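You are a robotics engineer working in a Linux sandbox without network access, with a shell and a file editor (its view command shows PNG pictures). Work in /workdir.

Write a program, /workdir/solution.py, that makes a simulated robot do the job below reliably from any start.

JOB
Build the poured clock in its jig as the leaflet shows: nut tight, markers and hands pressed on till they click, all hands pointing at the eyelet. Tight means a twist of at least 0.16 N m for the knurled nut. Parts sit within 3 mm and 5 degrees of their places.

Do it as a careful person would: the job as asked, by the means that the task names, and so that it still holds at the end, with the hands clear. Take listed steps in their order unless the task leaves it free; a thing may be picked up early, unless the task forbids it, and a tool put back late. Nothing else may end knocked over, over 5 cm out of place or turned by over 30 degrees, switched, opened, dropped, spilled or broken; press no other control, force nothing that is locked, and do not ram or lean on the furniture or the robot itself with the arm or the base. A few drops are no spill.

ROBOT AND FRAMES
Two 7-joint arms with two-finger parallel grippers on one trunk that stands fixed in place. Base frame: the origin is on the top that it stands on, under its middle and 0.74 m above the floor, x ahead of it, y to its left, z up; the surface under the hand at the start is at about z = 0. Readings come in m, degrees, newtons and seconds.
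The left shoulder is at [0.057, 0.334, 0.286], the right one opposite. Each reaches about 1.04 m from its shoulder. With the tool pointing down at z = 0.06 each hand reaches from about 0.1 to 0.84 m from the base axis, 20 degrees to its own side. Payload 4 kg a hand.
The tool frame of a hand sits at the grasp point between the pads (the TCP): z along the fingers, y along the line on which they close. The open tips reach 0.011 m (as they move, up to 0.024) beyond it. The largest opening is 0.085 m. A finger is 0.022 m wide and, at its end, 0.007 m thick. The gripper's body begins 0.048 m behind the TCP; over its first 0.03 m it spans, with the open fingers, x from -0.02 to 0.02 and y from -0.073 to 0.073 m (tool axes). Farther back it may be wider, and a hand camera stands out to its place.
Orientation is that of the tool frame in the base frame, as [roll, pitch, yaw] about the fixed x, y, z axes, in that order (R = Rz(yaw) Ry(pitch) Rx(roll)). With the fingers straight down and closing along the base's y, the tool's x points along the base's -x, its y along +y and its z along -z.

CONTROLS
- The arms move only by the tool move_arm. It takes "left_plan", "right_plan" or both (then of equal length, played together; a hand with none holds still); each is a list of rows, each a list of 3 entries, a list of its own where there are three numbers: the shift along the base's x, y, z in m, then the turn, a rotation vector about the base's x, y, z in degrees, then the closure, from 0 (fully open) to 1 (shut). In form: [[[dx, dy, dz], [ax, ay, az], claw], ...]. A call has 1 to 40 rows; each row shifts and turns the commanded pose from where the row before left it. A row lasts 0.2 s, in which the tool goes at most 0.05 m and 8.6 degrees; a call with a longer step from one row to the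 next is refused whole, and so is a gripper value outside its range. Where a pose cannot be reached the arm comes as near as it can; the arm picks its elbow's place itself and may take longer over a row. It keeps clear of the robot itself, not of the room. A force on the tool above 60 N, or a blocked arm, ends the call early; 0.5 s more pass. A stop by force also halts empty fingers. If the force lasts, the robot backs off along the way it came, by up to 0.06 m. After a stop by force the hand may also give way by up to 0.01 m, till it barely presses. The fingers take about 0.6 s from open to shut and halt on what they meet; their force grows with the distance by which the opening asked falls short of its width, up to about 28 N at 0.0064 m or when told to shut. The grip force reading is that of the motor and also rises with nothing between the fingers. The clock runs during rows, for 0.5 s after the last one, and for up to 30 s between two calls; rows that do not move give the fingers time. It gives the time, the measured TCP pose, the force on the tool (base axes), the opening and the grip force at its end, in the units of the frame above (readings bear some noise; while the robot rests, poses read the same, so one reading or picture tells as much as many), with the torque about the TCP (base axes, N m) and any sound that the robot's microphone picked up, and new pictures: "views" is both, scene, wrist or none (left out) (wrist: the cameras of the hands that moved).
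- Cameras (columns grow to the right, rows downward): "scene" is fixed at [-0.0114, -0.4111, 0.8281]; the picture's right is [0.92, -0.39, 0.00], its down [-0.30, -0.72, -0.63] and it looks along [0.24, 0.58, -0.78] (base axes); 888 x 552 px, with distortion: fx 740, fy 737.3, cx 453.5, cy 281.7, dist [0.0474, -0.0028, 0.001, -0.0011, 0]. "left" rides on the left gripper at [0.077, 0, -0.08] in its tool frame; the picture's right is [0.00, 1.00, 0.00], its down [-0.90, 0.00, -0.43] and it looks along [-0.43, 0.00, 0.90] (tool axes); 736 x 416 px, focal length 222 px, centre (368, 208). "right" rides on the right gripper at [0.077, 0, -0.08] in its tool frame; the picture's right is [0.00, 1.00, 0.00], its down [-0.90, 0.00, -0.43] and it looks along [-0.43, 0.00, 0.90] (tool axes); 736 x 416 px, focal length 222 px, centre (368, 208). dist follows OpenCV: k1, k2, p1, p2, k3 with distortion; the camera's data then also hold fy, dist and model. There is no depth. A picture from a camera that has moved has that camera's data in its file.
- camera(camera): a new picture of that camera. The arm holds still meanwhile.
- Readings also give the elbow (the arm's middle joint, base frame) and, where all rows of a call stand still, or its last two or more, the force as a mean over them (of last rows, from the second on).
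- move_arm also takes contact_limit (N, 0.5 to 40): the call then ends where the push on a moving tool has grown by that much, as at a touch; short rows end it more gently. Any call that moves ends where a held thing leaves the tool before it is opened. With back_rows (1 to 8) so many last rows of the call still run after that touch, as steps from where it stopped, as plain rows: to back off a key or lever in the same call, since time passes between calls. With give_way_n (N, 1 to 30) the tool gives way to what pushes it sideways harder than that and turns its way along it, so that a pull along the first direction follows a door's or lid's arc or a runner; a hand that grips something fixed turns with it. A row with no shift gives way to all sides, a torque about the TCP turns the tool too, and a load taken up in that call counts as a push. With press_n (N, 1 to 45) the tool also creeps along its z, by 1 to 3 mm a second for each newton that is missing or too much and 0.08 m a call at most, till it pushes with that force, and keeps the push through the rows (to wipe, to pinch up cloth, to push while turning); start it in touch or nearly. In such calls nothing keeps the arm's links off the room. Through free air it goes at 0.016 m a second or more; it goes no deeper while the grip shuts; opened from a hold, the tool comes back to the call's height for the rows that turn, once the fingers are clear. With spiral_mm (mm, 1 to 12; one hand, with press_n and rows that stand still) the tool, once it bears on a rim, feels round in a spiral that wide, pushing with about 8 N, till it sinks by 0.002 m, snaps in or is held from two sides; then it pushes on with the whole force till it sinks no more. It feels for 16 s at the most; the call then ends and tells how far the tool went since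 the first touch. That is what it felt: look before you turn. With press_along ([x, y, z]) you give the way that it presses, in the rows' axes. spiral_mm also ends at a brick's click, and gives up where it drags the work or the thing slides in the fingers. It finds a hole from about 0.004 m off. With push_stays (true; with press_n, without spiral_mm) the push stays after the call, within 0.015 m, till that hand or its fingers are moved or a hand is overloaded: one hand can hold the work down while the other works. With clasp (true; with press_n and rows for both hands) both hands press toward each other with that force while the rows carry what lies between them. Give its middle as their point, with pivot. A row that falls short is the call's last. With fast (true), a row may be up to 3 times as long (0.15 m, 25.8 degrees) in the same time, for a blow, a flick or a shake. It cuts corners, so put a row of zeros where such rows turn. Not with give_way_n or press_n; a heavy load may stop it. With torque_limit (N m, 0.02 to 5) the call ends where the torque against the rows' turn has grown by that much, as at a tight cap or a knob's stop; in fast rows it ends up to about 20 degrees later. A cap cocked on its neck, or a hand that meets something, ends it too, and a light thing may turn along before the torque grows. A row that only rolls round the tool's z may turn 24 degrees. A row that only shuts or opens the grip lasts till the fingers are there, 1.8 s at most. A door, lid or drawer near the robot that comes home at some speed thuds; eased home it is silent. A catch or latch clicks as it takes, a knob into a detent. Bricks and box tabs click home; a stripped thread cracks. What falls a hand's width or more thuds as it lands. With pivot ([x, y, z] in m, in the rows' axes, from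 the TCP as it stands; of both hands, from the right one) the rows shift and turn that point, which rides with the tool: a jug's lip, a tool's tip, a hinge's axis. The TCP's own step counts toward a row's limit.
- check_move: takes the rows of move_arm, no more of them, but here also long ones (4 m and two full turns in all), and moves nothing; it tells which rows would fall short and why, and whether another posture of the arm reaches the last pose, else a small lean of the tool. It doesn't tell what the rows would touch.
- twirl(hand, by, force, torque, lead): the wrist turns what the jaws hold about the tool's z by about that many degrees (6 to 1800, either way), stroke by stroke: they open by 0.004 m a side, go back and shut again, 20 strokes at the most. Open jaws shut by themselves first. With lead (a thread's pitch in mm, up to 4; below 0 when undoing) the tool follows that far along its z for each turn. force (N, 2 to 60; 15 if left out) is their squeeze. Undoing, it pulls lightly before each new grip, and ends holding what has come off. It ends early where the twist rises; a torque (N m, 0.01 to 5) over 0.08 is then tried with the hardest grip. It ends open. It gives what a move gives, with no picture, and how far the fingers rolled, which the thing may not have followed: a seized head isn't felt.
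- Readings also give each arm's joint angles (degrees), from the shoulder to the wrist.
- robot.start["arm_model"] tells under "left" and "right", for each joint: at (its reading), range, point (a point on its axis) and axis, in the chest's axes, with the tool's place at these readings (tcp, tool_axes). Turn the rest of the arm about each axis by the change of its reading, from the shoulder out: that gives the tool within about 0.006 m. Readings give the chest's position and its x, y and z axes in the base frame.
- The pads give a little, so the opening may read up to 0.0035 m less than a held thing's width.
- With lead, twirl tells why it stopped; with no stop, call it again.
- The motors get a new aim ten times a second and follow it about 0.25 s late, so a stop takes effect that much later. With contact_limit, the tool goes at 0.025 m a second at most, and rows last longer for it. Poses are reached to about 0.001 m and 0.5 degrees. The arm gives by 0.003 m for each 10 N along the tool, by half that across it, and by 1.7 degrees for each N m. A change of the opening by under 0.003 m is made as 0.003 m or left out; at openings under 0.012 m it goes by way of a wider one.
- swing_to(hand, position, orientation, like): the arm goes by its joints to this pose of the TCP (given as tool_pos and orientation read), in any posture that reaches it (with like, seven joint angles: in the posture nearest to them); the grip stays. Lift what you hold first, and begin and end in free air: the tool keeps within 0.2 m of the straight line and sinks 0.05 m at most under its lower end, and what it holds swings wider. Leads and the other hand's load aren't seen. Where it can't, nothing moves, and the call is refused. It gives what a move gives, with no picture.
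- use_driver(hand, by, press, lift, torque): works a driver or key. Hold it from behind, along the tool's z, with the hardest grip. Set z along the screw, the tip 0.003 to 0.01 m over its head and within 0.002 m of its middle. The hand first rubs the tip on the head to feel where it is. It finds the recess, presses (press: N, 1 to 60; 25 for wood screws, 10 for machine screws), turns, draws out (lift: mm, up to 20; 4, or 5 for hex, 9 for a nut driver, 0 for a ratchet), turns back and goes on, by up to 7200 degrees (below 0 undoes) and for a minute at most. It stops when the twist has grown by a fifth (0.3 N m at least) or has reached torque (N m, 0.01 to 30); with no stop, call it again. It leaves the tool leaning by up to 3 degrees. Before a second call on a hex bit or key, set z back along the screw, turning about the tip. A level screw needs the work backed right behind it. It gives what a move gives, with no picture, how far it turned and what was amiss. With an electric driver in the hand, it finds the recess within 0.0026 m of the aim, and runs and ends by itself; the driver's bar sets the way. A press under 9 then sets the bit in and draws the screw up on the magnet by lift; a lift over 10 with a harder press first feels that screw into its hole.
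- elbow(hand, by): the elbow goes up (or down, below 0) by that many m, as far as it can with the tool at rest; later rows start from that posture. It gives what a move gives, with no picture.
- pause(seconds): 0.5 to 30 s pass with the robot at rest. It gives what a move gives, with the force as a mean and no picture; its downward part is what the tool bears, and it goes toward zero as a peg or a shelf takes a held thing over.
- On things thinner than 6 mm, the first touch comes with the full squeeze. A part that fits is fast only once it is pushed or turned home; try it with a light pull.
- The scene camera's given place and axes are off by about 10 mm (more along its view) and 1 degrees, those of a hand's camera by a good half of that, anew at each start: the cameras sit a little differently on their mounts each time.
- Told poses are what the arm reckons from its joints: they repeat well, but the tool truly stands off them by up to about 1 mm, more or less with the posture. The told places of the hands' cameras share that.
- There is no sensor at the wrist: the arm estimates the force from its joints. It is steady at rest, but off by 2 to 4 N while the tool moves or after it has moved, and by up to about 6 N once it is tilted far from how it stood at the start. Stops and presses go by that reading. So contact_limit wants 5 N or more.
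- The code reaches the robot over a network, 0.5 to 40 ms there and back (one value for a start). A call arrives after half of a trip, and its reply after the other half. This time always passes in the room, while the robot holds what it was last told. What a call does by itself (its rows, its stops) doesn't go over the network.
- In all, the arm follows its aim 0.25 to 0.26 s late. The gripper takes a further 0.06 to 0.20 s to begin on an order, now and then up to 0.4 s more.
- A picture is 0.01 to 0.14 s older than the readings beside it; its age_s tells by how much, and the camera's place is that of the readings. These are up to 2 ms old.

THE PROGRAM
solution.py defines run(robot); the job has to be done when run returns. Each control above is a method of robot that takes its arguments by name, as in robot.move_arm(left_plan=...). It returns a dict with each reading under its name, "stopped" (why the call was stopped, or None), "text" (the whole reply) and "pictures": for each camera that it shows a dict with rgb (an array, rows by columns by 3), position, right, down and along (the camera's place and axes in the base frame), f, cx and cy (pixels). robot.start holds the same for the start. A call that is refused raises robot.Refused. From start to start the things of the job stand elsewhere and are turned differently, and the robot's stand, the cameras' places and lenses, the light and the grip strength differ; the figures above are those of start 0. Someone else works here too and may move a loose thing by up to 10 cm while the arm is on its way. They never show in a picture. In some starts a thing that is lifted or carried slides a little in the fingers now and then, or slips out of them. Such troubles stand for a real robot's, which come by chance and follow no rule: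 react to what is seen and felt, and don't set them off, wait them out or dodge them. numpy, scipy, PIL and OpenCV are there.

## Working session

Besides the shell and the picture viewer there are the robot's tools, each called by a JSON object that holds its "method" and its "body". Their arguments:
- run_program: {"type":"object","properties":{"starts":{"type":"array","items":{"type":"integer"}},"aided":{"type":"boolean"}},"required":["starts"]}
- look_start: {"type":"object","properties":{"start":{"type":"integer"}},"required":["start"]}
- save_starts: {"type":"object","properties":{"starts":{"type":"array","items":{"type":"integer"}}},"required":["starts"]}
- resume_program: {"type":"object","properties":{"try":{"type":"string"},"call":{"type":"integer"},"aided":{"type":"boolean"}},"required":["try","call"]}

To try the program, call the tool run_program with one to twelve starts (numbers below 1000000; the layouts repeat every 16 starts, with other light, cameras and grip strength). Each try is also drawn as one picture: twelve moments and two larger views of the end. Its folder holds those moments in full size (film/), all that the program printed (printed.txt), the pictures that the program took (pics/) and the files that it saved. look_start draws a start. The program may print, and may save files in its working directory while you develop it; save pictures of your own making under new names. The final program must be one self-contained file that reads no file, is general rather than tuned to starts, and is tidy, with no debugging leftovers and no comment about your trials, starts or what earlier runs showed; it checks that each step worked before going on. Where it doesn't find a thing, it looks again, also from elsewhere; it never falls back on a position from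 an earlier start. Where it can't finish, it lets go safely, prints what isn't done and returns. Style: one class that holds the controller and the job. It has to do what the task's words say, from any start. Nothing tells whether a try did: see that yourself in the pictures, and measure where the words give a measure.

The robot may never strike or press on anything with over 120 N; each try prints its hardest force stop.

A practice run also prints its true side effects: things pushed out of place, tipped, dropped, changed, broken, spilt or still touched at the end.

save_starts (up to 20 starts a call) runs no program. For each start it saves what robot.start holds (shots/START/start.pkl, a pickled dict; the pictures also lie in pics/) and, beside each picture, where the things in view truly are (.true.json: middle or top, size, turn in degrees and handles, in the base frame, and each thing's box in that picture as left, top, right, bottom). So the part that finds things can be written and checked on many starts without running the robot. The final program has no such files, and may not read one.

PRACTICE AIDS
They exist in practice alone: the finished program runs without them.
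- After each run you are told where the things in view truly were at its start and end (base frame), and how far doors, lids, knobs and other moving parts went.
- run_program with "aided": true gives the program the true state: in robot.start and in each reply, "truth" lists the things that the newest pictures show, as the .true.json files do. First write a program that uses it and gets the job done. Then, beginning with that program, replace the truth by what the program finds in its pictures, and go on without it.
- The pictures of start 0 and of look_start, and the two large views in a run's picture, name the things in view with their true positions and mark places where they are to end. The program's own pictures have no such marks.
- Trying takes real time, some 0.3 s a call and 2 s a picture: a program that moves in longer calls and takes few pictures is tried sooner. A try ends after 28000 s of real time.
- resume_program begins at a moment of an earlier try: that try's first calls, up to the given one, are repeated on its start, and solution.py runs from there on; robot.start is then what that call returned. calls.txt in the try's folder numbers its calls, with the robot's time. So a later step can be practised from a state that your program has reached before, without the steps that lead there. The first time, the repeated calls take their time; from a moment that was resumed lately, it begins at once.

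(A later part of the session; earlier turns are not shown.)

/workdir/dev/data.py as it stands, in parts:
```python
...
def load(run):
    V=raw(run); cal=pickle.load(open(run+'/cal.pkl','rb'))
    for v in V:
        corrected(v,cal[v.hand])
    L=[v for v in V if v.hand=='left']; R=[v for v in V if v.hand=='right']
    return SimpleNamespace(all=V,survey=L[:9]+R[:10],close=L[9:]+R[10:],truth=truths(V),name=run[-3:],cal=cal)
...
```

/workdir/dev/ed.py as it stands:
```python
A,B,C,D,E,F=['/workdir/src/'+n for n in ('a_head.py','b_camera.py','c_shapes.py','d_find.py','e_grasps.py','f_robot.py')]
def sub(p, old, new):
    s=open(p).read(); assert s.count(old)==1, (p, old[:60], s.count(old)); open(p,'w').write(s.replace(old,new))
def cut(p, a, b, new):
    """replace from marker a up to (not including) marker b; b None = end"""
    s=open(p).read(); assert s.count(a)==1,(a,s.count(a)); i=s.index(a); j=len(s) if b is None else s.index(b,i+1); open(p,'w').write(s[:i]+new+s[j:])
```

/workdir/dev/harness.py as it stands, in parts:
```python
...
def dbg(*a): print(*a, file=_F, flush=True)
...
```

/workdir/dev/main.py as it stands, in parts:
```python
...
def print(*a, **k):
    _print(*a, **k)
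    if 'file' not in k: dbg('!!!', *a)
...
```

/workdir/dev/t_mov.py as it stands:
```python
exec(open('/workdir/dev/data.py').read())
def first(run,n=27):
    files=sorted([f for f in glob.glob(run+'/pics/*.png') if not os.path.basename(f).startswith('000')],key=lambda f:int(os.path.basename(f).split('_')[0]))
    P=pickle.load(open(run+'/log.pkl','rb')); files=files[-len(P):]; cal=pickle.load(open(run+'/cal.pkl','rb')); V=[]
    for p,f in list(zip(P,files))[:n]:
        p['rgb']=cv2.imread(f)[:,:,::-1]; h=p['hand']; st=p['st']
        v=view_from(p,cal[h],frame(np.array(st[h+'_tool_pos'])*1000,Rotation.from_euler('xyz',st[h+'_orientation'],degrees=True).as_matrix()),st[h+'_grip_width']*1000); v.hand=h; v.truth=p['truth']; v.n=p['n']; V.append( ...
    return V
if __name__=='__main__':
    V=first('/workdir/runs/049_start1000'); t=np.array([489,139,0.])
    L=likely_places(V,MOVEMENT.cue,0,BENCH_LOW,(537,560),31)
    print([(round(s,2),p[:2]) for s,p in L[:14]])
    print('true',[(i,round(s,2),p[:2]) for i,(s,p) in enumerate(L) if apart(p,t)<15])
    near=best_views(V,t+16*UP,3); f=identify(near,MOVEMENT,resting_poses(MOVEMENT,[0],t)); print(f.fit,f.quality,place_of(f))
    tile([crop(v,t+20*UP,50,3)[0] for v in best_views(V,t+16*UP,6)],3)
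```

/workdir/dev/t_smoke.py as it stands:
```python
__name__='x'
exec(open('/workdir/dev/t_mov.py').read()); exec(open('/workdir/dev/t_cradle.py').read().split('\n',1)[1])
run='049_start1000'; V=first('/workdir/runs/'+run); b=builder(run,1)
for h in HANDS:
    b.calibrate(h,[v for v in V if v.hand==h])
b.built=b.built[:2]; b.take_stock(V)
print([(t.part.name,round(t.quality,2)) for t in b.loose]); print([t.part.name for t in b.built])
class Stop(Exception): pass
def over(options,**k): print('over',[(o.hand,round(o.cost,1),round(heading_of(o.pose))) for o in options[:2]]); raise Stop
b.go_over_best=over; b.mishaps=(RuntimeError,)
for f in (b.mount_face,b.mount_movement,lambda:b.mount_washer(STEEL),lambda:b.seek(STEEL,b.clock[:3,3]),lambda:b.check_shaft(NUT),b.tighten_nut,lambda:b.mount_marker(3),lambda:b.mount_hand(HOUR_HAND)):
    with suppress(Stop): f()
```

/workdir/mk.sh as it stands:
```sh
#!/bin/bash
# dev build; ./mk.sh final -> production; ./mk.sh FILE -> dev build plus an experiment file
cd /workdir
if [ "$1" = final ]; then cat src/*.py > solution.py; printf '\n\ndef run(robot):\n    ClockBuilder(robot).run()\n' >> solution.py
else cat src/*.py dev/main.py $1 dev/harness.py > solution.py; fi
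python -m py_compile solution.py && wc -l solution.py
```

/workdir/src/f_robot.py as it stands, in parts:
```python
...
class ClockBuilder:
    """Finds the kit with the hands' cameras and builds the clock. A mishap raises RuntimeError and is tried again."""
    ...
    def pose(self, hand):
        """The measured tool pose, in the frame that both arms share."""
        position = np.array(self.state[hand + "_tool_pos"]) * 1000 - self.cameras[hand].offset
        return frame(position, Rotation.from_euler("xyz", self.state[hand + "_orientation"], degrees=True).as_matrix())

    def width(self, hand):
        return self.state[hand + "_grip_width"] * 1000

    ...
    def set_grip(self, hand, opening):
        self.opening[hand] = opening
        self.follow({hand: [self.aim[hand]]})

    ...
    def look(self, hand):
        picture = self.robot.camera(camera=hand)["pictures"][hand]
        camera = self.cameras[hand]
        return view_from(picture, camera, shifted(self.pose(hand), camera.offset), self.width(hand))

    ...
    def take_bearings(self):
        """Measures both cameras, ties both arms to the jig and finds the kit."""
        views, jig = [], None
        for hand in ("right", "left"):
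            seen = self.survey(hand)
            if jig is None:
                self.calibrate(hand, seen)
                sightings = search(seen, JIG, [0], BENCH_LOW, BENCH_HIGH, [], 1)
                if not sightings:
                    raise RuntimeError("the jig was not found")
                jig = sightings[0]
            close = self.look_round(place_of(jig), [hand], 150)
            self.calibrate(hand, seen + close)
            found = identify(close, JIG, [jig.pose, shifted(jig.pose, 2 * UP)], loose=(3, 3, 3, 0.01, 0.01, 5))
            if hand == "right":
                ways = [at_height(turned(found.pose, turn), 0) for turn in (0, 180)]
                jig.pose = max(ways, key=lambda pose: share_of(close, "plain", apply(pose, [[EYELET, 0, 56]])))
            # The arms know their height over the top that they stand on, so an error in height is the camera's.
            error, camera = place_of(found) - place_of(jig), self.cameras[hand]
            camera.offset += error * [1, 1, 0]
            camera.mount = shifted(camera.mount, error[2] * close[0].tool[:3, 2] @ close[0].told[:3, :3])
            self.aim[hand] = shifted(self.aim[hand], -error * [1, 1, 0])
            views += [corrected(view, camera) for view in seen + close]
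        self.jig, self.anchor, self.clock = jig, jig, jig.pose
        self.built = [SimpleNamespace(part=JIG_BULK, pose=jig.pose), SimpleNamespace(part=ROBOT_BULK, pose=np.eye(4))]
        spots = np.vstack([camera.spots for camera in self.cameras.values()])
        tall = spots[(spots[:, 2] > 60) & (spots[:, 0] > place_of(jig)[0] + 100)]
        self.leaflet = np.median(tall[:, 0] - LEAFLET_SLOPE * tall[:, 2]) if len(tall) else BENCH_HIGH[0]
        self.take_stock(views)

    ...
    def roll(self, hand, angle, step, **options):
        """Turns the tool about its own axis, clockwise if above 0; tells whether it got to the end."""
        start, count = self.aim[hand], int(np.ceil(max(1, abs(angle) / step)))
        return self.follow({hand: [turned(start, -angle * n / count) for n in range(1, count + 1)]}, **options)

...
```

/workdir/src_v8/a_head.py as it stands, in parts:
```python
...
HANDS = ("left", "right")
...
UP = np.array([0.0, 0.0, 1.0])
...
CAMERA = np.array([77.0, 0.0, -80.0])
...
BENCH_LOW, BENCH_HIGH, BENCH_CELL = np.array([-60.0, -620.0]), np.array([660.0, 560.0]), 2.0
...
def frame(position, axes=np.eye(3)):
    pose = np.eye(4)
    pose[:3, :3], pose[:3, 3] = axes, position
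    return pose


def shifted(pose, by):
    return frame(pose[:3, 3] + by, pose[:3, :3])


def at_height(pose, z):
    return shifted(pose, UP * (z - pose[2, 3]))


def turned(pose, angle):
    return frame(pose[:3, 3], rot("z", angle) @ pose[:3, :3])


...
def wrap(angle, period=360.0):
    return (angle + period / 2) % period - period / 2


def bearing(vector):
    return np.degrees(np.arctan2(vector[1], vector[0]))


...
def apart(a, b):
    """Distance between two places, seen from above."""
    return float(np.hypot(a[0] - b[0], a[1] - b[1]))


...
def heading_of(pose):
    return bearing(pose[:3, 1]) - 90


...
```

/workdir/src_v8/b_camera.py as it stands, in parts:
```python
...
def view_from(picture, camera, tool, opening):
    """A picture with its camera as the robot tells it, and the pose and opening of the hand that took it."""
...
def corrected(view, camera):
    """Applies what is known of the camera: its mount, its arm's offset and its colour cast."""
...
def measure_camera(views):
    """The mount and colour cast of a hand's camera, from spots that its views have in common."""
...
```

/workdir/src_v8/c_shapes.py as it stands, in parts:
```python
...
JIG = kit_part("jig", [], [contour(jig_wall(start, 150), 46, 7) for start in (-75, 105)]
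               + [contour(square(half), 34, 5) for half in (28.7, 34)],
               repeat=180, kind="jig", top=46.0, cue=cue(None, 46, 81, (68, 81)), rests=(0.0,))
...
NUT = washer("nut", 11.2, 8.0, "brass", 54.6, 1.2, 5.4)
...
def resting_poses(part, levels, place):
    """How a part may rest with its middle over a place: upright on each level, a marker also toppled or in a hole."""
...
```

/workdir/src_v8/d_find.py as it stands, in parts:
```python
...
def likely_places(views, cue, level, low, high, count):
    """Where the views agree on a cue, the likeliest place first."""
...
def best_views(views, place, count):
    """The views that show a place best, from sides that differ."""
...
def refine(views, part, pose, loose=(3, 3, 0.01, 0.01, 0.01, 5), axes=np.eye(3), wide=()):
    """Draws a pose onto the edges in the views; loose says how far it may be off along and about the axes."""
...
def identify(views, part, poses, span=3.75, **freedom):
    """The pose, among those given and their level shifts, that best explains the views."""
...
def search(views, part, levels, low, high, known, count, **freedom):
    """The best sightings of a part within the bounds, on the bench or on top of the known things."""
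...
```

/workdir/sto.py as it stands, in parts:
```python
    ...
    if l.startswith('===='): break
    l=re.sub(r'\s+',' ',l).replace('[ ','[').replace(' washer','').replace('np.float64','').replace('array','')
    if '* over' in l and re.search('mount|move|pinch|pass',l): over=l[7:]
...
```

```bash
cd /workdir && cat src/d_find.py
```

```text
# ---------------------------------------------------------------- finding parts in pictures

def grid_over(low, high, cell):
    xs, ys = (np.arange(a, b, cell) for a, b in zip(low, high))
    return np.stack(np.meshgrid(xs, ys, [0.0], indexing="ij"), -1)[:, :, 0]


def laid_flat(view, image, grid):
    """What an image of the view shows at the points of a level grid."""
    steps = np.array([grid[0, 1] - grid[0, 0], grid[1, 0] - grid[0, 0], grid[0, 0] - view.pose[:3, 3]])
    lens = np.array([[view.f, 0, view.centre[0]], [0, view.f, view.centre[1]], [0, 0, 1]])
    return cv2.warpPerspective(image, lens @ (steps @ view.pose[:3, :3]).T, grid.shape[1::-1],
                               flags=cv2.WARP_INVERSE_MAP | cv2.INTER_LINEAR)


def from_above(views, grid, read):
    """The mean over the views of what they show on a level grid; near views count most."""
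    total, weights = 0, np.float32(1e-3)
    for view in views:
        weight = cv2.erode(laid_flat(view, layer(view, "worth"), grid), np.ones((3, 3)))[..., None]
        total = total + np.atleast_3d(read(view)) * weight
        weights = weights + weight
    return total / weights


def likely_places(views, cue, level, low, high, count):
    """Where the views agree on a cue, the likeliest place first."""
    cell = 3.0 if cue.radius > 40 else 1.5
    grid = grid_over(low, high, cell) + UP * (level + cue.height)
    across = grid_over(*np.outer([-1, 1], [1, 1]) * (np.ceil(cue.radius * 1.8 / cell) + [[0], [0.5]]) * cell, cell)
    radius, angle = np.linalg.norm(across, axis=2), np.arctan2(across[..., 0], across[..., 1])

    def match(image, kernel, scale):
        return cv2.filter2D(image, -1, kernel / scale.sum(), borderType=cv2.BORDER_CONSTANT)

    score = 1.0
    if cue.tint:
        tint = from_above(views, grid, lambda view: laid_flat(view, layer(view, cue.tint), grid))[..., 0]
        inner, outer = radius < cue.radius * 0.9, abs(radius / cue.radius - 1.55) < 0.25
        score = match(tint, inner, inner) - (0 if cue.rings else 0.8 * match(tint, outer, outer))
    if cue.rings:
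        field = from_above(views, grid, lambda view: edge_field(laid_flat(view, colours(view), grid), 0.6))
        band = sum(np.exp(-((radius - ring) / cell) ** 2) for ring in cue.rings)
        score = score * np.maximum(0, sum(match(field[..., i], band * wave(2 * angle), band)
                                          for i, wave in enumerate((np.cos, np.sin))))
    peaks = np.argwhere((score == ndimage.maximum_filter(score, int(2 * cue.radius / cell) | 1)) & (score > 0.06))
    peaks = sorted(map(tuple, peaks), key=lambda peak: -score[peak])[:count]
    return [(score[peak], grid[peak] * [1, 1, 0]) for peak in peaks]


def best_views(views, place, count):
    """The views that show a place best, from sides that differ."""
    patch = place + raised(square(8), 0)
    worth = np.array([sample(layer(view, "worth"), project(view, patch)).min() for view in views])
    sides = unit(np.array([view.pose[:3, 3] for view in views]) - place)
    worth[worth < 0.15 * worth.max()] = 0
    chosen = []
    while len(chosen) < count and worth.any():
        chosen.append(views[worth.argmax()])
        worth *= np.minimum(1, np.linalg.norm(sides - sides[worth.argmax()], axis=1) / 0.8)
    return chosen


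def projected_edges(view, part, pose):
    """A part's visible edge points, and their pixel places, normals and lengths in the view."""
    edges = outline(part, apply(np.linalg.inv(pose), view.pose[:3, 3]))
    pixels = project(view, apply(pose, edges[:, :3]))
    along = project(view, apply(pose, edges[:, :3] + 0.1 * edges[:, 3:6])) - pixels
    seen = sample(view.clear, pixels) > 0
    lengths = np.linalg.norm(along, axis=1) * 10 * edges[:, 6]
    return edges[seen, :3], pixels[seen], unit(along[seen, ::-1] * [1, -1]), lengths[seen]


def best_shift(views, part, pose, shifts, doubts=0.0):
    """Tries a pose at each shift: edges found count for it, edges missing against it."""
    total = np.zeros(len(shifts)) - doubts
    for view in views:
        points, _, normals, lengths = projected_edges(view, part, pose)
        field = sample(layer(view, "edges"), project(view, apply(pose, points) + shifts[:, None]))
        doubled = np.c_[normals[:, 0] ** 2 - normals[:, 1] ** 2, 2 * normals.prod(1)]
        total += ((field * doubled).sum(2) - 0.3) @ lengths
    return total.max(), shifted(pose, shifts[total.argmax()])


def nearest_edges(view, pixels, normals, reach):
    """How far along its normal each pixel's edge lies, and how sure that edge is."""
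    steps = np.arange(-reach - 1, reach + 1.01, 0.25)
    line = pixels[:, None] + normals[:, None] * steps[:, None]
    lines = np.array([line + side * normals[:, None, ::-1] * [1, -1] for side in (-0.7, 0, 0.7)])
    profile = sample(colours(view), lines, cv2.INTER_CUBIC).mean(0)
    slope, steps = np.linalg.norm(profile[:, 4:] - profile[:, :-4], axis=2), steps[3:-3]
    before, here, after = slope[:, :-2], slope[:, 1:-1], slope[:, 2:]
    worth = (here >= after) * (here > before) * np.sqrt(here) * np.exp(-(steps / reach) ** 2)
    best = np.arange(len(pixels)), worth.argmax(1)
    bend = np.minimum(before[best] - 2 * here[best] + after[best], -1e-6)
    offsets = steps[best[1]] + np.clip(0.125 * (before[best] - after[best]) / bend, -0.25, 0.25)
    return offsets, ramp(here[best], 4, 18) * (worth.max(1) > 0)


def refine(views, part, pose, loose=(3, 3, 0.01, 0.01, 0.01, 5), axes=np.eye(3), wide=()):
    """Draws a pose onto the edges in the views; loose says how far it may be off along and about the axes."""
    start, total = pose, np.zeros(6)
    pivot = frame(apply(pose, part.middle), axes)
    for reach in (*wide, 2.5, 1.5, 1, 1):
        rows = []
        for view in views:
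            points, pixels, normals, lengths = projected_edges(view, part, pose)
            points = apply(pose, points)
            lever = np.radians(points - apply(pose, part.middle))
            motions = [*axes.T, *(np.cross(axis, lever) for axis in axes.T)]
            rates = [((project(view, points + 0.01 * motion) - pixels) * normals).sum(1) * 100 for motion in motions]
            rows.append(np.column_stack([*nearest_edges(view, pixels, normals, reach), lengths, *rates]))
        rows = np.vstack(rows)
        offsets, sure, lengths, rates = rows[:, 0], rows[:, 1], rows[:, 2], rows[:, 3:]
        prior, change = 1 / np.square(loose), np.zeros(6)
        for _ in range(8):
            weights = sure / (1 + ((offsets - rates @ change) / (0.35 * reach)) ** 2) ** 2
            change = np.linalg.solve((rates.T * weights) @ rates + np.diag(prior),
                                     (rates.T * weights) @ offsets - prior * total)
        total += change
        pose = pivot @ nudge(total) @ np.linalg.inv(pivot) @ start
    hits = sure * np.exp(-((offsets - rates @ change) / 0.7) ** 2)
    tint = share_of(views, part.tint, apply(pose, part.paint)) if part.tint else 1.0
    fit = hits @ lengths / (lengths.sum() + 1)
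    return SimpleNamespace(part=part, pose=pose, views=views, gain=(hits - 0.35) @ lengths / len(views), fit=fit,
                           quality=fit * ramp(tint, 0.1, 0.45))


def as_expected(seen):
    """Whether a part shows where it should be; glare may wash out its tint, but not its edges."""
    return seen.quality > SURE or seen.fit > 0.55


def place_of(thing):
    return apply(thing.pose, thing.part.middle)


def share_of(views, tint, points):
    """How much of the points shows a tint, from 0 to 1."""
    seen, tints = (np.array([sample(image(view), project(view, points)) for view in views])
                   for image in (lambda view: view.clear, lambda view: layer(view, tint)))
    return float((tints * seen).sum() / (seen.sum() + 0.01))


def identify(views, part, poses, span=3.75, **freedom):
    """The pose, among those given and their level shifts, that best explains the views."""
    shifts = grid_over([-span] * 2, [span + 0.1] * 2, 1.25).reshape(-1, 3)
    stances = {}
    for pose in poses:
        stances.setdefault(tuple(pose[2, 2:].round(1)), []).append(best_shift(views, part, pose, shifts))
    likely = [pose for tried in stances.values() for _, pose in sorted(tried, key=lambda item: -item[0])[:3]]
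    return max((refine(views, part, pose, **freedom) for pose in likely), key=lambda found: found.gain)


def search(views, part, levels, low, high, known, count, **freedom):
    """The best sightings of a part within the bounds, on the bench or on top of the known things."""
    floors = heights_of(known)
    claimed = ndimage.maximum_filter(floors, 5)

    def may_rest(level, place):
        if look_up(floors, place) > 0:
            return abs(look_up(floors, place) - level) < 1
        return look_up(claimed, place) < level + 1 and (level in part.rests or level <= TRAY_TOP)

    places = [(score, place, level) for level in levels
              for score, place in likely_places(views, part.cue, level, low, high, count + 30)
              if may_rest(level, place)]
    sightings, tried = [], []
    for score, place, level in sorted(places, key=lambda item: -item[0]):
        near = best_views(views, place + UP * (level + part.top), 4 if part.kind == "marker" else 3)
        if near and len(tried) < count + 3 * len(levels) and all(apart(place, other) > 10 for other in tried):
            tried.append(place)
            alike = [other for other in levels if abs(other - level) < 20 and may_rest(other, place)]
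            found = identify(near, part, resting_poses(part, alike, place), **freedom)
            if part.kind == "marker" and not look_up(floors, place):
                on_table = place_of(found)[2] < 12
                ground = raised(circle(part.width / 2 + 9, place[:2]), 0 if on_table else TRAY_TOP)
                found.quality *= ramp(share_of(near, "table" if on_table else "wood", ground), 0.2, 0.75)
            sightings.append((found.quality * (1 + score), found))
    return [found for _, found in sorted(sightings, key=lambda item: -item[0]) if found.quality > SURE][:count]


def settled(found):
    """A sighting of a flat part, tilted or raised if its edges clearly say that it rests on something."""
    free = refine(found.views, found.part, found.pose, (3, 3, 4, 12, 12, 5), wide=(5, 4))
    differs = askew(free.pose) or abs(place_of(free) - place_of(found))[2] > 2.5
    return free if differs and free.quality > found.quality + 0.05 else found


def tumbled(views, part, tint, place):
    """The part in any way that it may lie near a place: fitted by its silhouette, then drawn onto its edges."""
    body, span = part.solids[0], part.width / 2 + 3
    corners, centred = corners_of(body), frame(-UP * (body.low + body.high) / 2)
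    patches = [[cv2.getRectSubPix(image * view.clear, (201, 201), tuple(project(view, place))) for image in
                (layer(view, tint) - 0.45, 3 * cv2.GaussianBlur(np.linalg.norm(edges, axis=2), (0, 0), 1))]
               for view in views for edges in [layer(view, "edges")]]

    def pose_from(x, flip=0):
        return frame(x[:3], rot("z", x[3]) @ rot("y", x[4] + flip) @ rot("z", x[5])) @ centred

    def misfit(x):
        points = np.vstack([apply(pose_from(x), corners), place])
        total = 100 * max(0, -points[:, 2].min())
        for view, (tinted, edges) in zip(views, patches):
            pixels, inside, rim = project(view, points), np.zeros_like(tinted), np.zeros_like(edges)
            hull = cv2.convexHull(np.int32(8 * (pixels[:-1] - pixels[-1] + 100)))
            total -= np.vdot(cv2.fillConvexPoly(inside, hull, 1, shift=3), tinted)
            total -= np.vdot(cv2.polylines(rim, [hull], True, 1, shift=3), edges)
        return total

    bounds = [*(place[:2, None] + [-span, span]), (max(0, place[2] - 2 * span), place[2] + 2 * span),
              (0, 360), (-90, 90), (0, part.repeat)]
    best = differential_evolution(misfit, bounds, seed=0, maxiter=70, tol=0.003, polish=False).x
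    return max((refine(views, part, pose_from(best, flip), (2, 2, 2, 5, 5, 5), wide=(4,)) for flip in (0, 180)),
               key=lambda found: found.gain)


def rummage(views, part, low, high, known):
    """Sightings of a part that has fallen and may lie askew on anything."""
    if part.kind == "hand" or part.tint in (None, "plain"):
        return []
    tint = "pitch black" if part.tint == "black" else part.tint
    floors, alike = heights_of(known), [place_of(thing) for thing in known if thing.part.tint == part.tint]
    patches = [(score, place + UP * height) for height in range(6, 70, 8)
               for score, place in likely_places(views, cue(tint, height, 0.45 * part.width), 0, low, high, 20)
               if look_up(floors, place) < 90 and all(apart(place, other) > 12 for other in alike)]
    places = []
    for _, place in sorted(patches, key=lambda item: -item[0]):
        if all(apart(place, other) > part.width for other in places):
            places.append(place)
    sightings = [tumbled(near, part, tint, place)
                 for place in places[:3] for near in [best_views(views, place, 4)] if near]
    for found in sightings:
        found.quality *= 1.0 if part is MOVEMENT else 0.72  # a small shape that may turn freely fits many a speck
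    return [found for found in sightings if found.quality > SURE]


# ---------------------------------------------------------------- free room

def footprints(views):
    """Where something stands on the bench: no two views see the bare table through a spot just above it."""
    grid = grid_over(BENCH_LOW, BENCH_HIGH, BENCH_CELL) + 9 * UP
    through = sum(laid_flat(view, layer(view, "table") * (layer(view, "worth") > 0.03), grid) for view in views)
    gaps, _ = ndimage.label(~ndimage.binary_closing(through < 1.3, iterations=2))
    return ndimage.binary_opening((gaps == 0) | (np.bincount(gaps.ravel())[gaps] < 300), iterations=2)


def heights_of(things):
    """A map of the bench that tells how high these things stand."""
    heights = np.zeros(np.ceil((BENCH_HIGH - BENCH_LOW) / BENCH_CELL).astype(int), np.float32)
    bodies = [apply(thing.pose, corners_of(body)) for thing in things for body in thing.part.solids]
    for corners in sorted(bodies, key=lambda corners: corners[:, 2].max()):
        cells = np.round((corners[:, :2] - BENCH_LOW) / BENCH_CELL).astype(np.int32)
        cv2.fillConvexPoly(heights, cv2.convexHull(cells[:, ::-1].copy()), corners[:, 2].max())
    return heights


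def look_up(chart, points):
    cells = np.round((points[..., :2] - BENCH_LOW) / BENCH_CELL).astype(int)
    return chart[tuple(np.moveaxis(np.clip(cells, 0, np.array(chart.shape[:2]) - 1), -1, 0))]


def with_margins(heights):
    return np.dstack([cv2.dilate(heights, cv2.getStructuringElement(cv2.MORPH_ELLIPSE, (size, size)))
                      for size in (1, 3, 5, 9)])


@lru_cache
def hand_points(opening):
    """Points all over the fingers, the gripper, its camera and the wrist, in the tool frame."""
    points = [block[0] + x * (block[4] - block[0]) + np.array([1 - y, y, 0, 0]) @ (block[:4] - block[0]) * (1 - z)
              + np.array([0, 0, 1 - y, y]) @ (block[:4] - block[0]) * z
              for block in gripper_boxes(opening) for x in np.linspace(0, 1, 5) for y in (0, 0.5, 1)
              for z in (0, 0.15, 0.4, 1)]
    return np.vstack([points, raised(square(20) + CAMERA[:2], CAMERA[2] + 15)]
                     + [raised(circle(50, count=12), z) for z in (-110, -170, -230)])


def blocks_sight(room, pose, place):
    """Whether something tall stands between a hand's camera and a place."""
    line = place + np.outer(np.linspace(0.3, 1, 20), apply(pose, CAMERA) - place)
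    return bool((look_up(room, line)[:, 3] > np.maximum(line[:, 2], 60)).any())


def crowding(room, pose, opening):
    """A cost for how near a hand comes to what stands round it; room holds the heights with their margins."""
    points = apply(pose, hand_points(round(opening)))
    inside = look_up(room, points) > points[:, 2:]
    return float(np.sqrt(inside.sum(0)) @ [3, 0.8, 0.25, 0.08])
```

```bash
cd /workdir && cat runs/052_start1010/pics/006_right.json | head -c 700; echo; grep -n "def view_from" -A28 src/b_camera.py; grep -n "def measure_camera" -A62 src/b_camera.py; grep -n "JIG\b" src/c_shapes.py
```

```text
{"position": [0.3296, -0.2704, 0.2508], "right": [0.641, 0.7676, -0.0005], "down": [0.6932, -0.5787, 0.4298], "along": [0.3296, -0.2758, -0.903], "f": 221.5, "cx": 368.0, "cy": 208.0, "age_s": 0.019}
17:def view_from(picture, camera, tool, opening):
18-    """A picture with its camera as the robot tells it, and the pose and opening of the hand that took it."""
19-    axes = Rotation.from_matrix(np.array([picture[key] for key in ("right", "down", "along")]).T).as_matrix()
20-    told = frame(np.array(picture["position"]) * 1000, axes)
21-    view = SimpleNamespace(raw=np.ascontiguousarray(picture["rgb"]), told=told, tool=tool, opening=opening,
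22-                           f=picture["f"], centre=np.array([picture["cx"], picture["cy"]]) - 0.5)
23-    return corrected(view, camera)
24-
25-
26-def corrected(view, camera):
27-    """Applies what is known of the camera: its mount, its arm's offset and its colour cast."""
28-    view.pose = view.told @ camera.mount
29-    hidden = np.zeros(view.raw.shape[:2], np.uint8)
30-    for block in gripper_boxes(view.opening):
31-        corners = project(view, apply(view.tool, np.maximum(block, [-99, -99, -85])))
32-        cv2.fillConvexPoly(hidden, cv2.convexHull(np.clip(corners, -3000, 3000).astype(np.int32)), 1)
33-    view.clear = 1 - cv2.dilate(hidden, np.ones((5, 5)), borderValue=1)
34-    view.pose = shifted(view.pose, -camera.offset)
35-    view.balance = np.diag(128 / camera.grey)
36-    view.maps = {}
37-    return view
38-
39-
40-def colours(view):
41-    return cv2.transform(view.raw.astype(np.float32), view.balance)
42-
43-
44-def project(view, points):
45-    local = (np.asarray(points, float) - view.pose[:3, 3]) @ view.pose[:3, :3]
80:def measure_camera(views):
81-    """The mount and colour cast of a hand's camera, from spots that its views have in common."""
82-    numbers, rays = match_features(views)
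83-    told = np.array([view.told for view in views])
84-
85-    def lines(x):
86-        poses = (told @ nudge(x))[numbers]
87-        return poses[..., :3, 3], np.einsum("npij,npj->npi", poses[..., :3, :3], rays)
88-
89-    def misses(x):
90-        origins, ways = lines(x)
91-        normals = np.cross((origins[:, 1] - origins[:, 0])[:, None], ways)
92-        return views[0].f * (normals[:, 0] * ways[:, 1]).sum(1) / np.linalg.norm(normals, axis=(1, 2))
93-
94-    x, spread = np.zeros(6), np.array([12, 12, 16, 0.8, 0.8, 0.8])
95-    for scale in (6, 3, 1.5, 0.6):
96-        x = least_squares(lambda x: np.r_[np.arctan(misses(x) / scale), x / spread], x, x_scale=spread, max_nfev=30).x
97-    origins, ways = lines(x)
98-    good = (abs(misses(x)) < 0.7) & ((ways[:, 0] * ways[:, 1]).sum(1) < 0.97)
99-    across = np.eye(3) - ways[good, :, :, None] * ways[good, :, None, :]
100-    spots = np.linalg.solve(across.sum(1), np.einsum("npij,npj->ni", across, origins[good])[..., None])[..., 0]
101-    return SimpleNamespace(mount=nudge(x), offset=np.zeros(3), grey=table_colour(views), spots=spots)
102-
103-
104-def table_colour(views):
105-    """The commonest colour on the bench, which is that of its grey top."""
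106-    spots = grid_over((0, -350), (500, 400), 8).reshape(-1, 3)
107-    shown = np.concatenate([sample(view.raw, pixels)[sample(view.clear, pixels) > 0]
108-                            for view in views for pixels in [project(view, spots)]])
109-    grey = np.median(shown, 0)
110-    for _ in range(3):
111-        grey = np.median(shown[np.ptp(shown / grey, axis=1) < 0.12 * (shown / grey).max(1)], 0)
112-    return grey
113-
114-
115-def edge_field(image, blur=0.8):
116-    """Edge direction at twice its angle, with a length from 0 to 1 that tells how clear the edge is."""
117-    smooth = cv2.GaussianBlur(image, (0, 0), blur)
118-    dx, dy = (cv2.Sobel(smooth, cv2.CV_32F, a, 1 - a, scale=0.125) for a in (1, 0))
119-    xx, yy, xy = (cv2.transform(product, np.ones((1, 3))) for product in (dx * dx, dy * dy, dx * dy))
120-    return np.dstack([xx - yy, 2 * xy]) / (xx + yy + 80 / blur)[..., None]
121-
122-
123-def ramp(values, low, high):
124-    return np.clip((values - low) / (high - low), 0, 1)
125-
126-
127-def worth_of_pixels(view):
128-    """Falls with the distance to the bench and the slant of the sight line; zero on the gripper."""
129-    rows, columns = np.indices(view.clear.shape)
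130-    rays = np.dstack([columns - view.centre[0], rows - view.centre[1], np.full(rows.shape, view.f)])
131-    steep = np.maximum(0, -unit(rays) @ view.pose[2, :3])
132-    return view.clear * (200 / view.pose[2, 3] * steep ** 2) ** 2
133-
134-
135-def tint_map(view, name):
136-    """How well each pixel fits the named tint, from 0 to 1."""
137-    red, green, blue = cv2.split(cv2.GaussianBlur(colours(view), (0, 0), 0.7) + 1)
138-    light = (red + green + blue) / 3
139-    typical = np.median(light[view.clear > 0])
140-    if name == "black":
141-        return ramp(np.maximum(red, green) / typical, 0.8, 0.6) * ramp(blue / red, 0.6, 0.8)
142-    if name == "pitch black":
112:JIG = kit_part("jig", [], [contour(jig_wall(start, 150), 46, 7) for start in (-75, 105)]
```

```bash
cd /workdir && sed -n 108,121p src/c_shapes.py; sed -n 142,175p src/b_camera.py; cat > dev/t_jig.py <<'EOF'
exec(open('/workdir/dev/data.py').read())
import json
def prod_views(run, lo, hi, hand='right'):
    V=[]
    for f in sorted(glob.glob(run+'/pics/*_%s.png'%hand))[1:][lo:hi]:
        p=json.load(open(f[:-3]+'json')); p['rgb']=cv2.imread(f)[:,:,::-1]
        axes=np.array([p[k] for k in ('right','down','along')]).T
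        camt=frame(CAMERA,np.array([[0,1,0],[-0.9026,0,-0.4305],[-0.4305,0,0.9026]]).T)
        tool=frame(np.array(p['position'])*1000,axes)@np.linalg.inv(camt)
        V.append(view_from(p,SimpleNamespace(mount=np.eye(4),offset=np.zeros(3),grey=np.full(3,128.)),tool,85.))
    return V
if __name__=='__main__':
  for run,lo in [('052_start1010',0),('052_start1010',10)]+[('052_start%d'%s,0) for s in range(1011,1020)]:
    V=prod_views('/workdir/runs/'+run,lo,lo+10); c=measure_camera(V)
    for v in V: corrected(v,c)
    L=likely_places(V,JIG.cue,0,BENCH_LOW,BENCH_HIGH,31)
    out=[]
    for s,p in L[:4]:
        near=best_views(V,p+UP*JIG.top,3); f=identify(near,JIG,resting_poses(JIG,[0],p)); out.append((round(s,2),p[:2],round(f.fit,2),round(f.quality,2)))
    print(run,lo,c.mount[:3,3],c.grey,out,flush=True)
EOF
python dev/t_jig.py 2>&1 | sed 's/np.float64//g; s/np.float32//g; s/array//g'; grep -n "^SURE\|^CERTAIN" src/*.py
```

```text
TRAY_TOP = 14.0
POCKET_FLOOR = 28.0
HOURS = [74 * toward(-30 * hour) for hour in range(12)]

JIG = kit_part("jig", [], [contour(jig_wall(start, 150), 46, 7) for start in (-75, 105)]
               + [contour(square(half), 34, 5) for half in (28.7, 34)],
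               repeat=180, kind="jig", top=46.0, cue=cue(None, 46, 81, (68, 81)), rests=(0.0,))
JIG_BULK = kit_part("jig", [solid(square(82), 0, JIG_BASE), solid(square(34), 0, 34)]
                    + [solid(circle(3, (EYELET, 0)), 0, 58)]
                    + [solid(jig_wall(start, 15), 0, 46) for start in [*range(-75, 75, 15), *range(105, 255, 15)]])
ROBOT_BULK = kit_part("robot", [solid(circle(50, (57, 334 * side)), 0, 300) for side in (-1, 1)]
                      + [solid(circle(50), 0, 100), solid(circle(25), 0, 400), solid(square(1) * (72, 27), 0, 110)])
FACE_STAND = kit_part("stand", [solid(circle(55), 0, 8), solid(circle(45), 8, 45)])
WASHER_STAND = kit_part("stand", [solid(square(1) * (27, 26), 0, RACK_BASE), solid(square(1) * (20, 8), 0, 16)])
    if name == "pitch black":
        return ramp(np.maximum(red, green) / typical, 0.62, 0.4) * ramp(blue / red, 0.6, 0.8)
    if name == "brass":
        return ramp(blue / green, 0.7, 0.55) * ramp(green / red, 0.6, 0.72) * ramp(green / red, 1.12, 1.04)
    if name == "red":
        return ramp(green / red, 0.56, 0.42) * ramp(blue / green, 0.65, 0.85)
    if name == "wood":
        return ramp(blue / red, 0.8, 0.65) * ramp(green / red, 0.5, 0.6) * ramp(green / red, 0.98, 0.9)
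    plain = ramp(np.ptp([red, green, blue], axis=0) / light, 0.26, 0.12)
    if name == "plain":
        return plain
    contrast = light / (2.0 * cv2.medianBlur(np.clip(light / 2, 0, 255).astype(np.uint8), 45) + 1)
    if name == "white":
        return plain * ramp(contrast, 1.05, 1.3)
    return plain * ramp(contrast, 1.22, 1.12) * ramp(light / typical, 0.4, 0.55)


def layer(view, name):
    """The view's edges, the worth of its pixels or one of its tints, worked out once and kept in bytes."""
    if name not in view.maps:
        image = edge_field(colours(view)) if name == "edges" else worth_of_pixels(view) if name == "worth" \
            else tint_map(view, name)
        step = float(abs(image).max()) / 127 + 1e-9
        view.maps[name] = np.round(image / step).astype(np.int8), step
    image, step = view.maps[name]
    return np.multiply(image, step, dtype=np.float32)
052_start1010 0 [-3.48  1.73  4.41] [170. 168. 159.] [((0.66), ([315.,   1.]), (0.29), (0.29)), ((0.3), ([264., 163.]), (0.15), (0.15)), ((0.23), ([ 315., -527.]), (0.11), (0.11)), ((0.19), ([ 576., -332.]), (0.1), (0.1))]
Traceback (most recent call last):
  File "/workdir/dev/t_jig.py", line 19, in <module>
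    near=best_views(V,p+UP*JIG.top,3); f=identify(near,JIG,resting_poses(JIG,[0],p)); out.append((round(s,2),p[:2],round(f.fit,2),round(f.quality,2)))
                                         ~~~~~~~~^^^^^^^^^^^^^^^^^^^^^^^^^^^^^^^^^^^
  File "/workdir/src/d_find.py", line 154, in identify
    return max((refine(views, part, pose, **freedom) for pose in likely), key=lambda found: found.gain)
  File "/workdir/src/d_find.py", line 154, in <genexpr>
    return max((refine(views, part, pose, **freedom) for pose in likely), key=lambda found: found.gain)
                ~~~~~~^^^^^^^^^^^^^^^^^^^^^^^^^^^^^^
  File "/workdir/src/d_find.py", line 115, in refine
    rows = np.vstack(rows)
ValueError: need at least one  to concatenate
src/a_head.py:22:SURE, CERTAIN = 0.3, 0.4
```

```bash
cd /workdir && python - <<'EOF' 2>&1 | sed 's/np.float64//g; s/np.float32//g; s/array//g'
__name__='x'
exec(open('/workdir/dev/t_jig.py').read())
for run,lo in [('052_start1010',0),('052_start1010',10)]+[('052_start%d'%s,0) for s in range(1011,1020)]+[('048_start%d'%s,0) for s in range(1000,1010)]:
    V=prod_views('/workdir/runs/'+run,lo,lo+10); c=measure_camera(V)
    for v in V: corrected(v,c)
    L=likely_places(V,JIG.cue,0,BENCH_LOW,BENCH_HIGH,31)
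    out=[]
    for s,p in L[:3]:
        near=best_views(V,p+UP*JIG.top,3)
        if not near: continue
        f=identify(near,JIG,resting_poses(JIG,[0],p)); g=identify(near,JIG,resting_poses(JIG,[-5,0,5],p),loose=(3,3,4,.01,.01,5))
        out.append('%.2f %s q%.2f | q%.2f z%.1f'%(s,p[:2],f.quality,g.quality,g.pose[2,3]))
    print(run[4:],lo,out[:2],flush=True)
EOF
```

```text
start1010 0 ['0.66 [315.   1.] q0.29 | q0.82 z3.8', '0.30 [264. 163.] q0.15 | q0.18 z7.3']
start1010 10 ['0.66 [315.   1.] q0.47 | q0.82 z1.8', '0.24 [ 318. -524.] q0.10 | q0.11 z5.5']
start1011 0 ['0.67 [315. -50.] q0.65 | q0.82 z2.5', '0.32 [234. 154.] q0.26 | q0.27 z5.7']
start1012 0 ['0.64 [315.  52.] q0.53 | q0.90 z2.1', '0.22 [ 309. -482.] q0.18 | q0.19 z2.4']
start1013 0 ['0.67 [315. -50.] q0.62 | q0.95 z1.6', '0.31 [198. 127.] q0.25 | q0.28 z5.8']
start1014 0 ['0.70 [ 315. -200.] q0.52 | q0.91 z2.0', '0.30 [237.   4.] q0.22 | q0.24 z-5.6']
start1015 0 ['0.63 [315.   1.] q0.49 | q0.81 z2.3', '0.30 [237. 202.] q0.22 | q0.23 z-6.0']
start1016 0 ['0.67 [315.   1.] q0.58 | q0.89 z1.7', '0.23 [ 318. -527.] q0.14 | q0.15 z4.8']
start1017 0 ['0.66 [315.   1.] q0.61 | q0.94 z1.6', '0.31 [234. 232.] q0.27 | q0.27 z4.1']
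start1018 0 ['0.64 [315. -50.] q0.33 | q0.66 z4.1', '0.29 [249. 124.] q0.16 | q0.20 z-5.4']
start1019 0 ['0.68 [315. -50.] q0.49 | q0.82 z2.3', '0.30 [219. 115.] q0.23 | q0.26 z5.9']
start1000 0 ['0.67 [315.   1.] q0.77 | q0.88 z0.7', '0.23 [ 318. -524.] q0.15 | q0.15 z0.7']
start1001 0 ['0.68 [315.   1.] q0.60 | q0.83 z1.1', '0.28 [237. 232.] q0.24 | q0.29 z4.2']
start1002 0 ['0.67 [315. -50.] q0.43 | q0.95 z2.5', '0.29 [246. 127.] q0.16 | q0.17 z-4.5']
start1003 0 ['0.67 [315. -50.] q0.90 | q0.91 z-0.1', '0.32 [222. 115.] q0.22 | q0.25 z4.6']
start1004 0 ['0.66 [315. -50.] q0.51 | q0.61 z-0.9', '0.31 [297. 118.] q0.22 | q0.22 z5.2']
start1005 0 ['0.67 [315.   1.] q0.49 | q0.88 z1.9', '0.36 [264. 193.] q0.22 | q0.24 z5.7']
start1006 0 ['0.70 [264. -50.] q0.53 | q0.95 z3.1', '0.33 [156. 136.] q0.26 | q0.29 z-7.2']
start1007 0 ['0.66 [264.  52.] q0.77 | q0.92 z1.1', '0.24 [255. 289.] q0.23 | q0.25 z5.2']
start1008 0 ['0.68 [315. 100.] q0.60 | q0.94 z1.3', '0.32 [249. 265.] q0.23 | q0.31 z5.5']
start1009 0 ['0.66 [315. -50.] q0.40 | q0.81 z2.9', '0.33 [234. 175.] q0.17 | q0.19 z-4.9']
```

```bash
cd /workdir && python - <<'EOF'
import sys; sys.path.insert(0,'dev')
from ed import *
sub(F,'''        views, jig = [], None
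''','''        views, jig, loose = [], None, (3, 3, 3, 0.01, 0.01, 5)
''')
sub(F,"search(seen, JIG, [0], BENCH_LOW, BENCH_HIGH, [], 1)","search(seen, JIG, [0, 4], BENCH_LOW, BENCH_HIGH, [], 1, loose=loose)")
sub(F,"found = identify(close, JIG, [jig.pose, shifted(jig.pose, 2 * UP)], loose=(3, 3, 3, 0.01, 0.01, 5))","found = identify(close, JIG, [at_height(jig.pose, level) for level in (0, 2, 4)], loose=loose)")
EOF
python - <<'EOF' 2>&1 | sed 's/np.float64//g; s/np.float32//g; s/array//g'
__name__='x'
exec(open('/workdir/dev/t_jig.py').read())
for run in ['052_start%d'%s for s in range(1010,1020)]+['048_start%d'%s for s in range(1000,1010)]:
    A=prod_views('/workdir/runs/'+run,10 if '1010' in run else 0,30); V=A[:10]; C=A[10:14]
    if '1010' in run: V=prod_views('/workdir/runs/'+run,0,10)
    c=measure_camera(V)
    for v in V: corrected(v,c)
    loose=(3,3,3,.01,.01,5)
    j=search(V,JIG,[0,4],BENCH_LOW,BENCH_HIGH,[],1,loose=loose)[0]
    c=measure_camera(V+C)
    for v in V+C: corrected(v,c)
    f=identify(C,JIG,[at_height(j.pose,z) for z in (0,2,4)],loose=loose); g=identify(C,JIG,[at_height(j.pose,z) for z in (0,2)],loose=loose)
    print(run[4:],j.pose[:3,3],'q%.2f'%j.quality,'| close',f.pose[:3,3],'q%.2f'%f.quality,'old z%.1f'%g.pose[2,3],flush=True)
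EOF
```

```text
start1010 [315.05  -0.14   3.83] q0.82 | close [314.99  -0.21   3.29] q0.85 old z3.3
start1011 [314.64 -49.52   2.53] q0.82 | close [314.22 -50.01   0.04] q0.71 old z0.0
start1012 [315.    50.54   2.06] q0.90 | close [315.06  50.48   2.16] q0.88 old z2.2
start1013 [314.98 -50.4    1.64] q0.95 | close [314.92 -50.46   1.73] q0.93 old z1.7
start1014 [ 314.44 -199.32    1.96] q0.91 | close [ 314.49 -199.46    1.97] q0.92 old z2.0
start1015 [314.84   0.24   2.34] q0.81 | close [315.05   0.52   1.62] q0.89 old z1.6
start1016 [315.55   0.21   1.7 ] q0.89 | close [315.87   0.25   1.14] q0.93 old z1.1
start1017 [315.23   0.13   1.65] q0.94 | close [314.95  -0.05   1.34] q0.93 old z1.3
start1018 [314.35 -50.56   4.09] q0.67 | close [314.03 -51.36   2.24] q0.88 old z2.2
start1019 [315.34 -49.82   2.32] q0.82 | close [315.19 -49.93   2.56] q0.80 old z2.5
start1000 [314.9    0.43   0.66] q0.88 | close [315.1    0.33   1.36] q0.91 old z1.4
start1001 [314.85   0.04   1.17] q0.83 | close [315.02  -0.07   0.86] q0.92 old z0.9
start1002 [314.16 -48.91   2.49] q0.95 | close [313.99 -49.01   2.52] q0.86 old z2.5
start1003 [315.29 -48.61  -0.13] q0.91 | close [315.76 -48.29   0.34] q0.90 old z0.3
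start1004 [316.25 -50.08  -0.9 ] q0.61 | close [316.25 -50.93   2.33] q0.71 old z2.3
start1005 [315.55  -0.36   1.95] q0.88 | close [315.46  -0.08   1.76] q0.87 old z1.8
start1006 [264.83 -49.73   3.08] q0.95 | close [265.08 -49.87   2.68] q0.88 old z2.7
start1007 [265.16  50.8    1.15] q0.92 | close [265.24  50.8    1.27] q0.91 old z1.3
start1008 [314.97  99.75   1.32] q0.94 | close [314.82  99.8    1.45] q0.92 old z1.4
start1009 [313.96 -50.18   2.89] q0.81 | close [314.36 -50.37   2.97] q0.93 old z3.0
```

```bash
cd /workdir && cat > dev/x31.py <<'EOF'

# nut log + hands' directions; markers skipped
_steps31 = ClockBuilder.steps
def _steps(self):
    s = _steps31(self)
    return s[:1] + s[2:8] + s[-3:]
ClockBuilder.steps = _steps
def _twist(self, hand):
    stopped = bool(self.state['stopped']); h0 = heading_of(self.pose(hand)); w0 = self.width(hand)
    self.aim[hand] = self.pose(hand)
    self.roll(hand, 8, 2)
    before, gripping, w = self.pose(hand), np.array(self.state[hand + "_wrist_torque"]), self.width(hand)
    self.set_grip(hand, NUT.width + 9)
    fallen = gripping - self.state[hand + "_wrist_torque"]
    d = apart(before[:3, 3], self.pose(hand)[:3, 3])
    dbg('  * twist %s head %.0f w %.1f %.1f  z %.2f xy %.2f shift %.2f spring %.1f' % ('STOP' if stopped else '    ', h0, w0, w, fallen[2], np.hypot(*fallen[:2]), d, wrap(heading_of(before) - heading_of(self.pose(hand)))))
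    return fallen[2] if d < 0.35 and np.hypot(*fallen[:2]) < 0.08 else 0.0
ClockBuilder.twist_held = _twist
_mh31 = ClockBuilder.mount_hand
def _mh(self, part):
    _mh31(self, part)
    hand = min(HANDS, key=lambda h: apart(self.aim[h][:3, 3], self.clock[:3, 3]))
    view = self.look(hand)
    anchor = refine([view], self.anchor.part, self.anchor.pose)
    seat = at_height(anchor.pose, part.seat)
    seen = identify([view], part, [turned(seat, t) for t in range(-12, 13, 3)], 1.25)
    T = [(u['yaw'], u['centre']) for u in self.robot.truth or [] if part.name == u['name']]
    E = [(u['yaw'], u['centre']) for u in self.robot.truth or [] if 'face' in u['name']]
    dbg('  * DIRECTION', part.name, 'seen %.1f q%.2f' % (wrap(bearing(seen.pose[:3, 0]) - bearing(anchor.pose[:3, 0])), seen.quality), 'face %.1f' % bearing(anchor.pose[:3, 0]), 'clock %.1f' % bearing(self.clock[:3, 0]), 'TRUE', T, 'face', E)
ClockBuilder.mount_hand = _mh
EOF
./mk.sh final && python dev/t_smoke.py | tail -3; ./mk.sh dev/x31.py; ls dev/resume.txt dev/last.txt 2>&1
```

```text
1673 solution.py
over [('left', np.float64(0.6), -157), ('right', np.float64(1.4), -53)]
over [('left', np.float64(0.1), 0), ('right', np.float64(1.5), 0)]
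over [('left', np.float64(0.2), 4), ('right', np.float64(1.4), 4)]
1814 solution.py
ls: cannot access 'dev/resume.txt': No such file or directory
ls: cannot access 'dev/last.txt': No such file or directory
```

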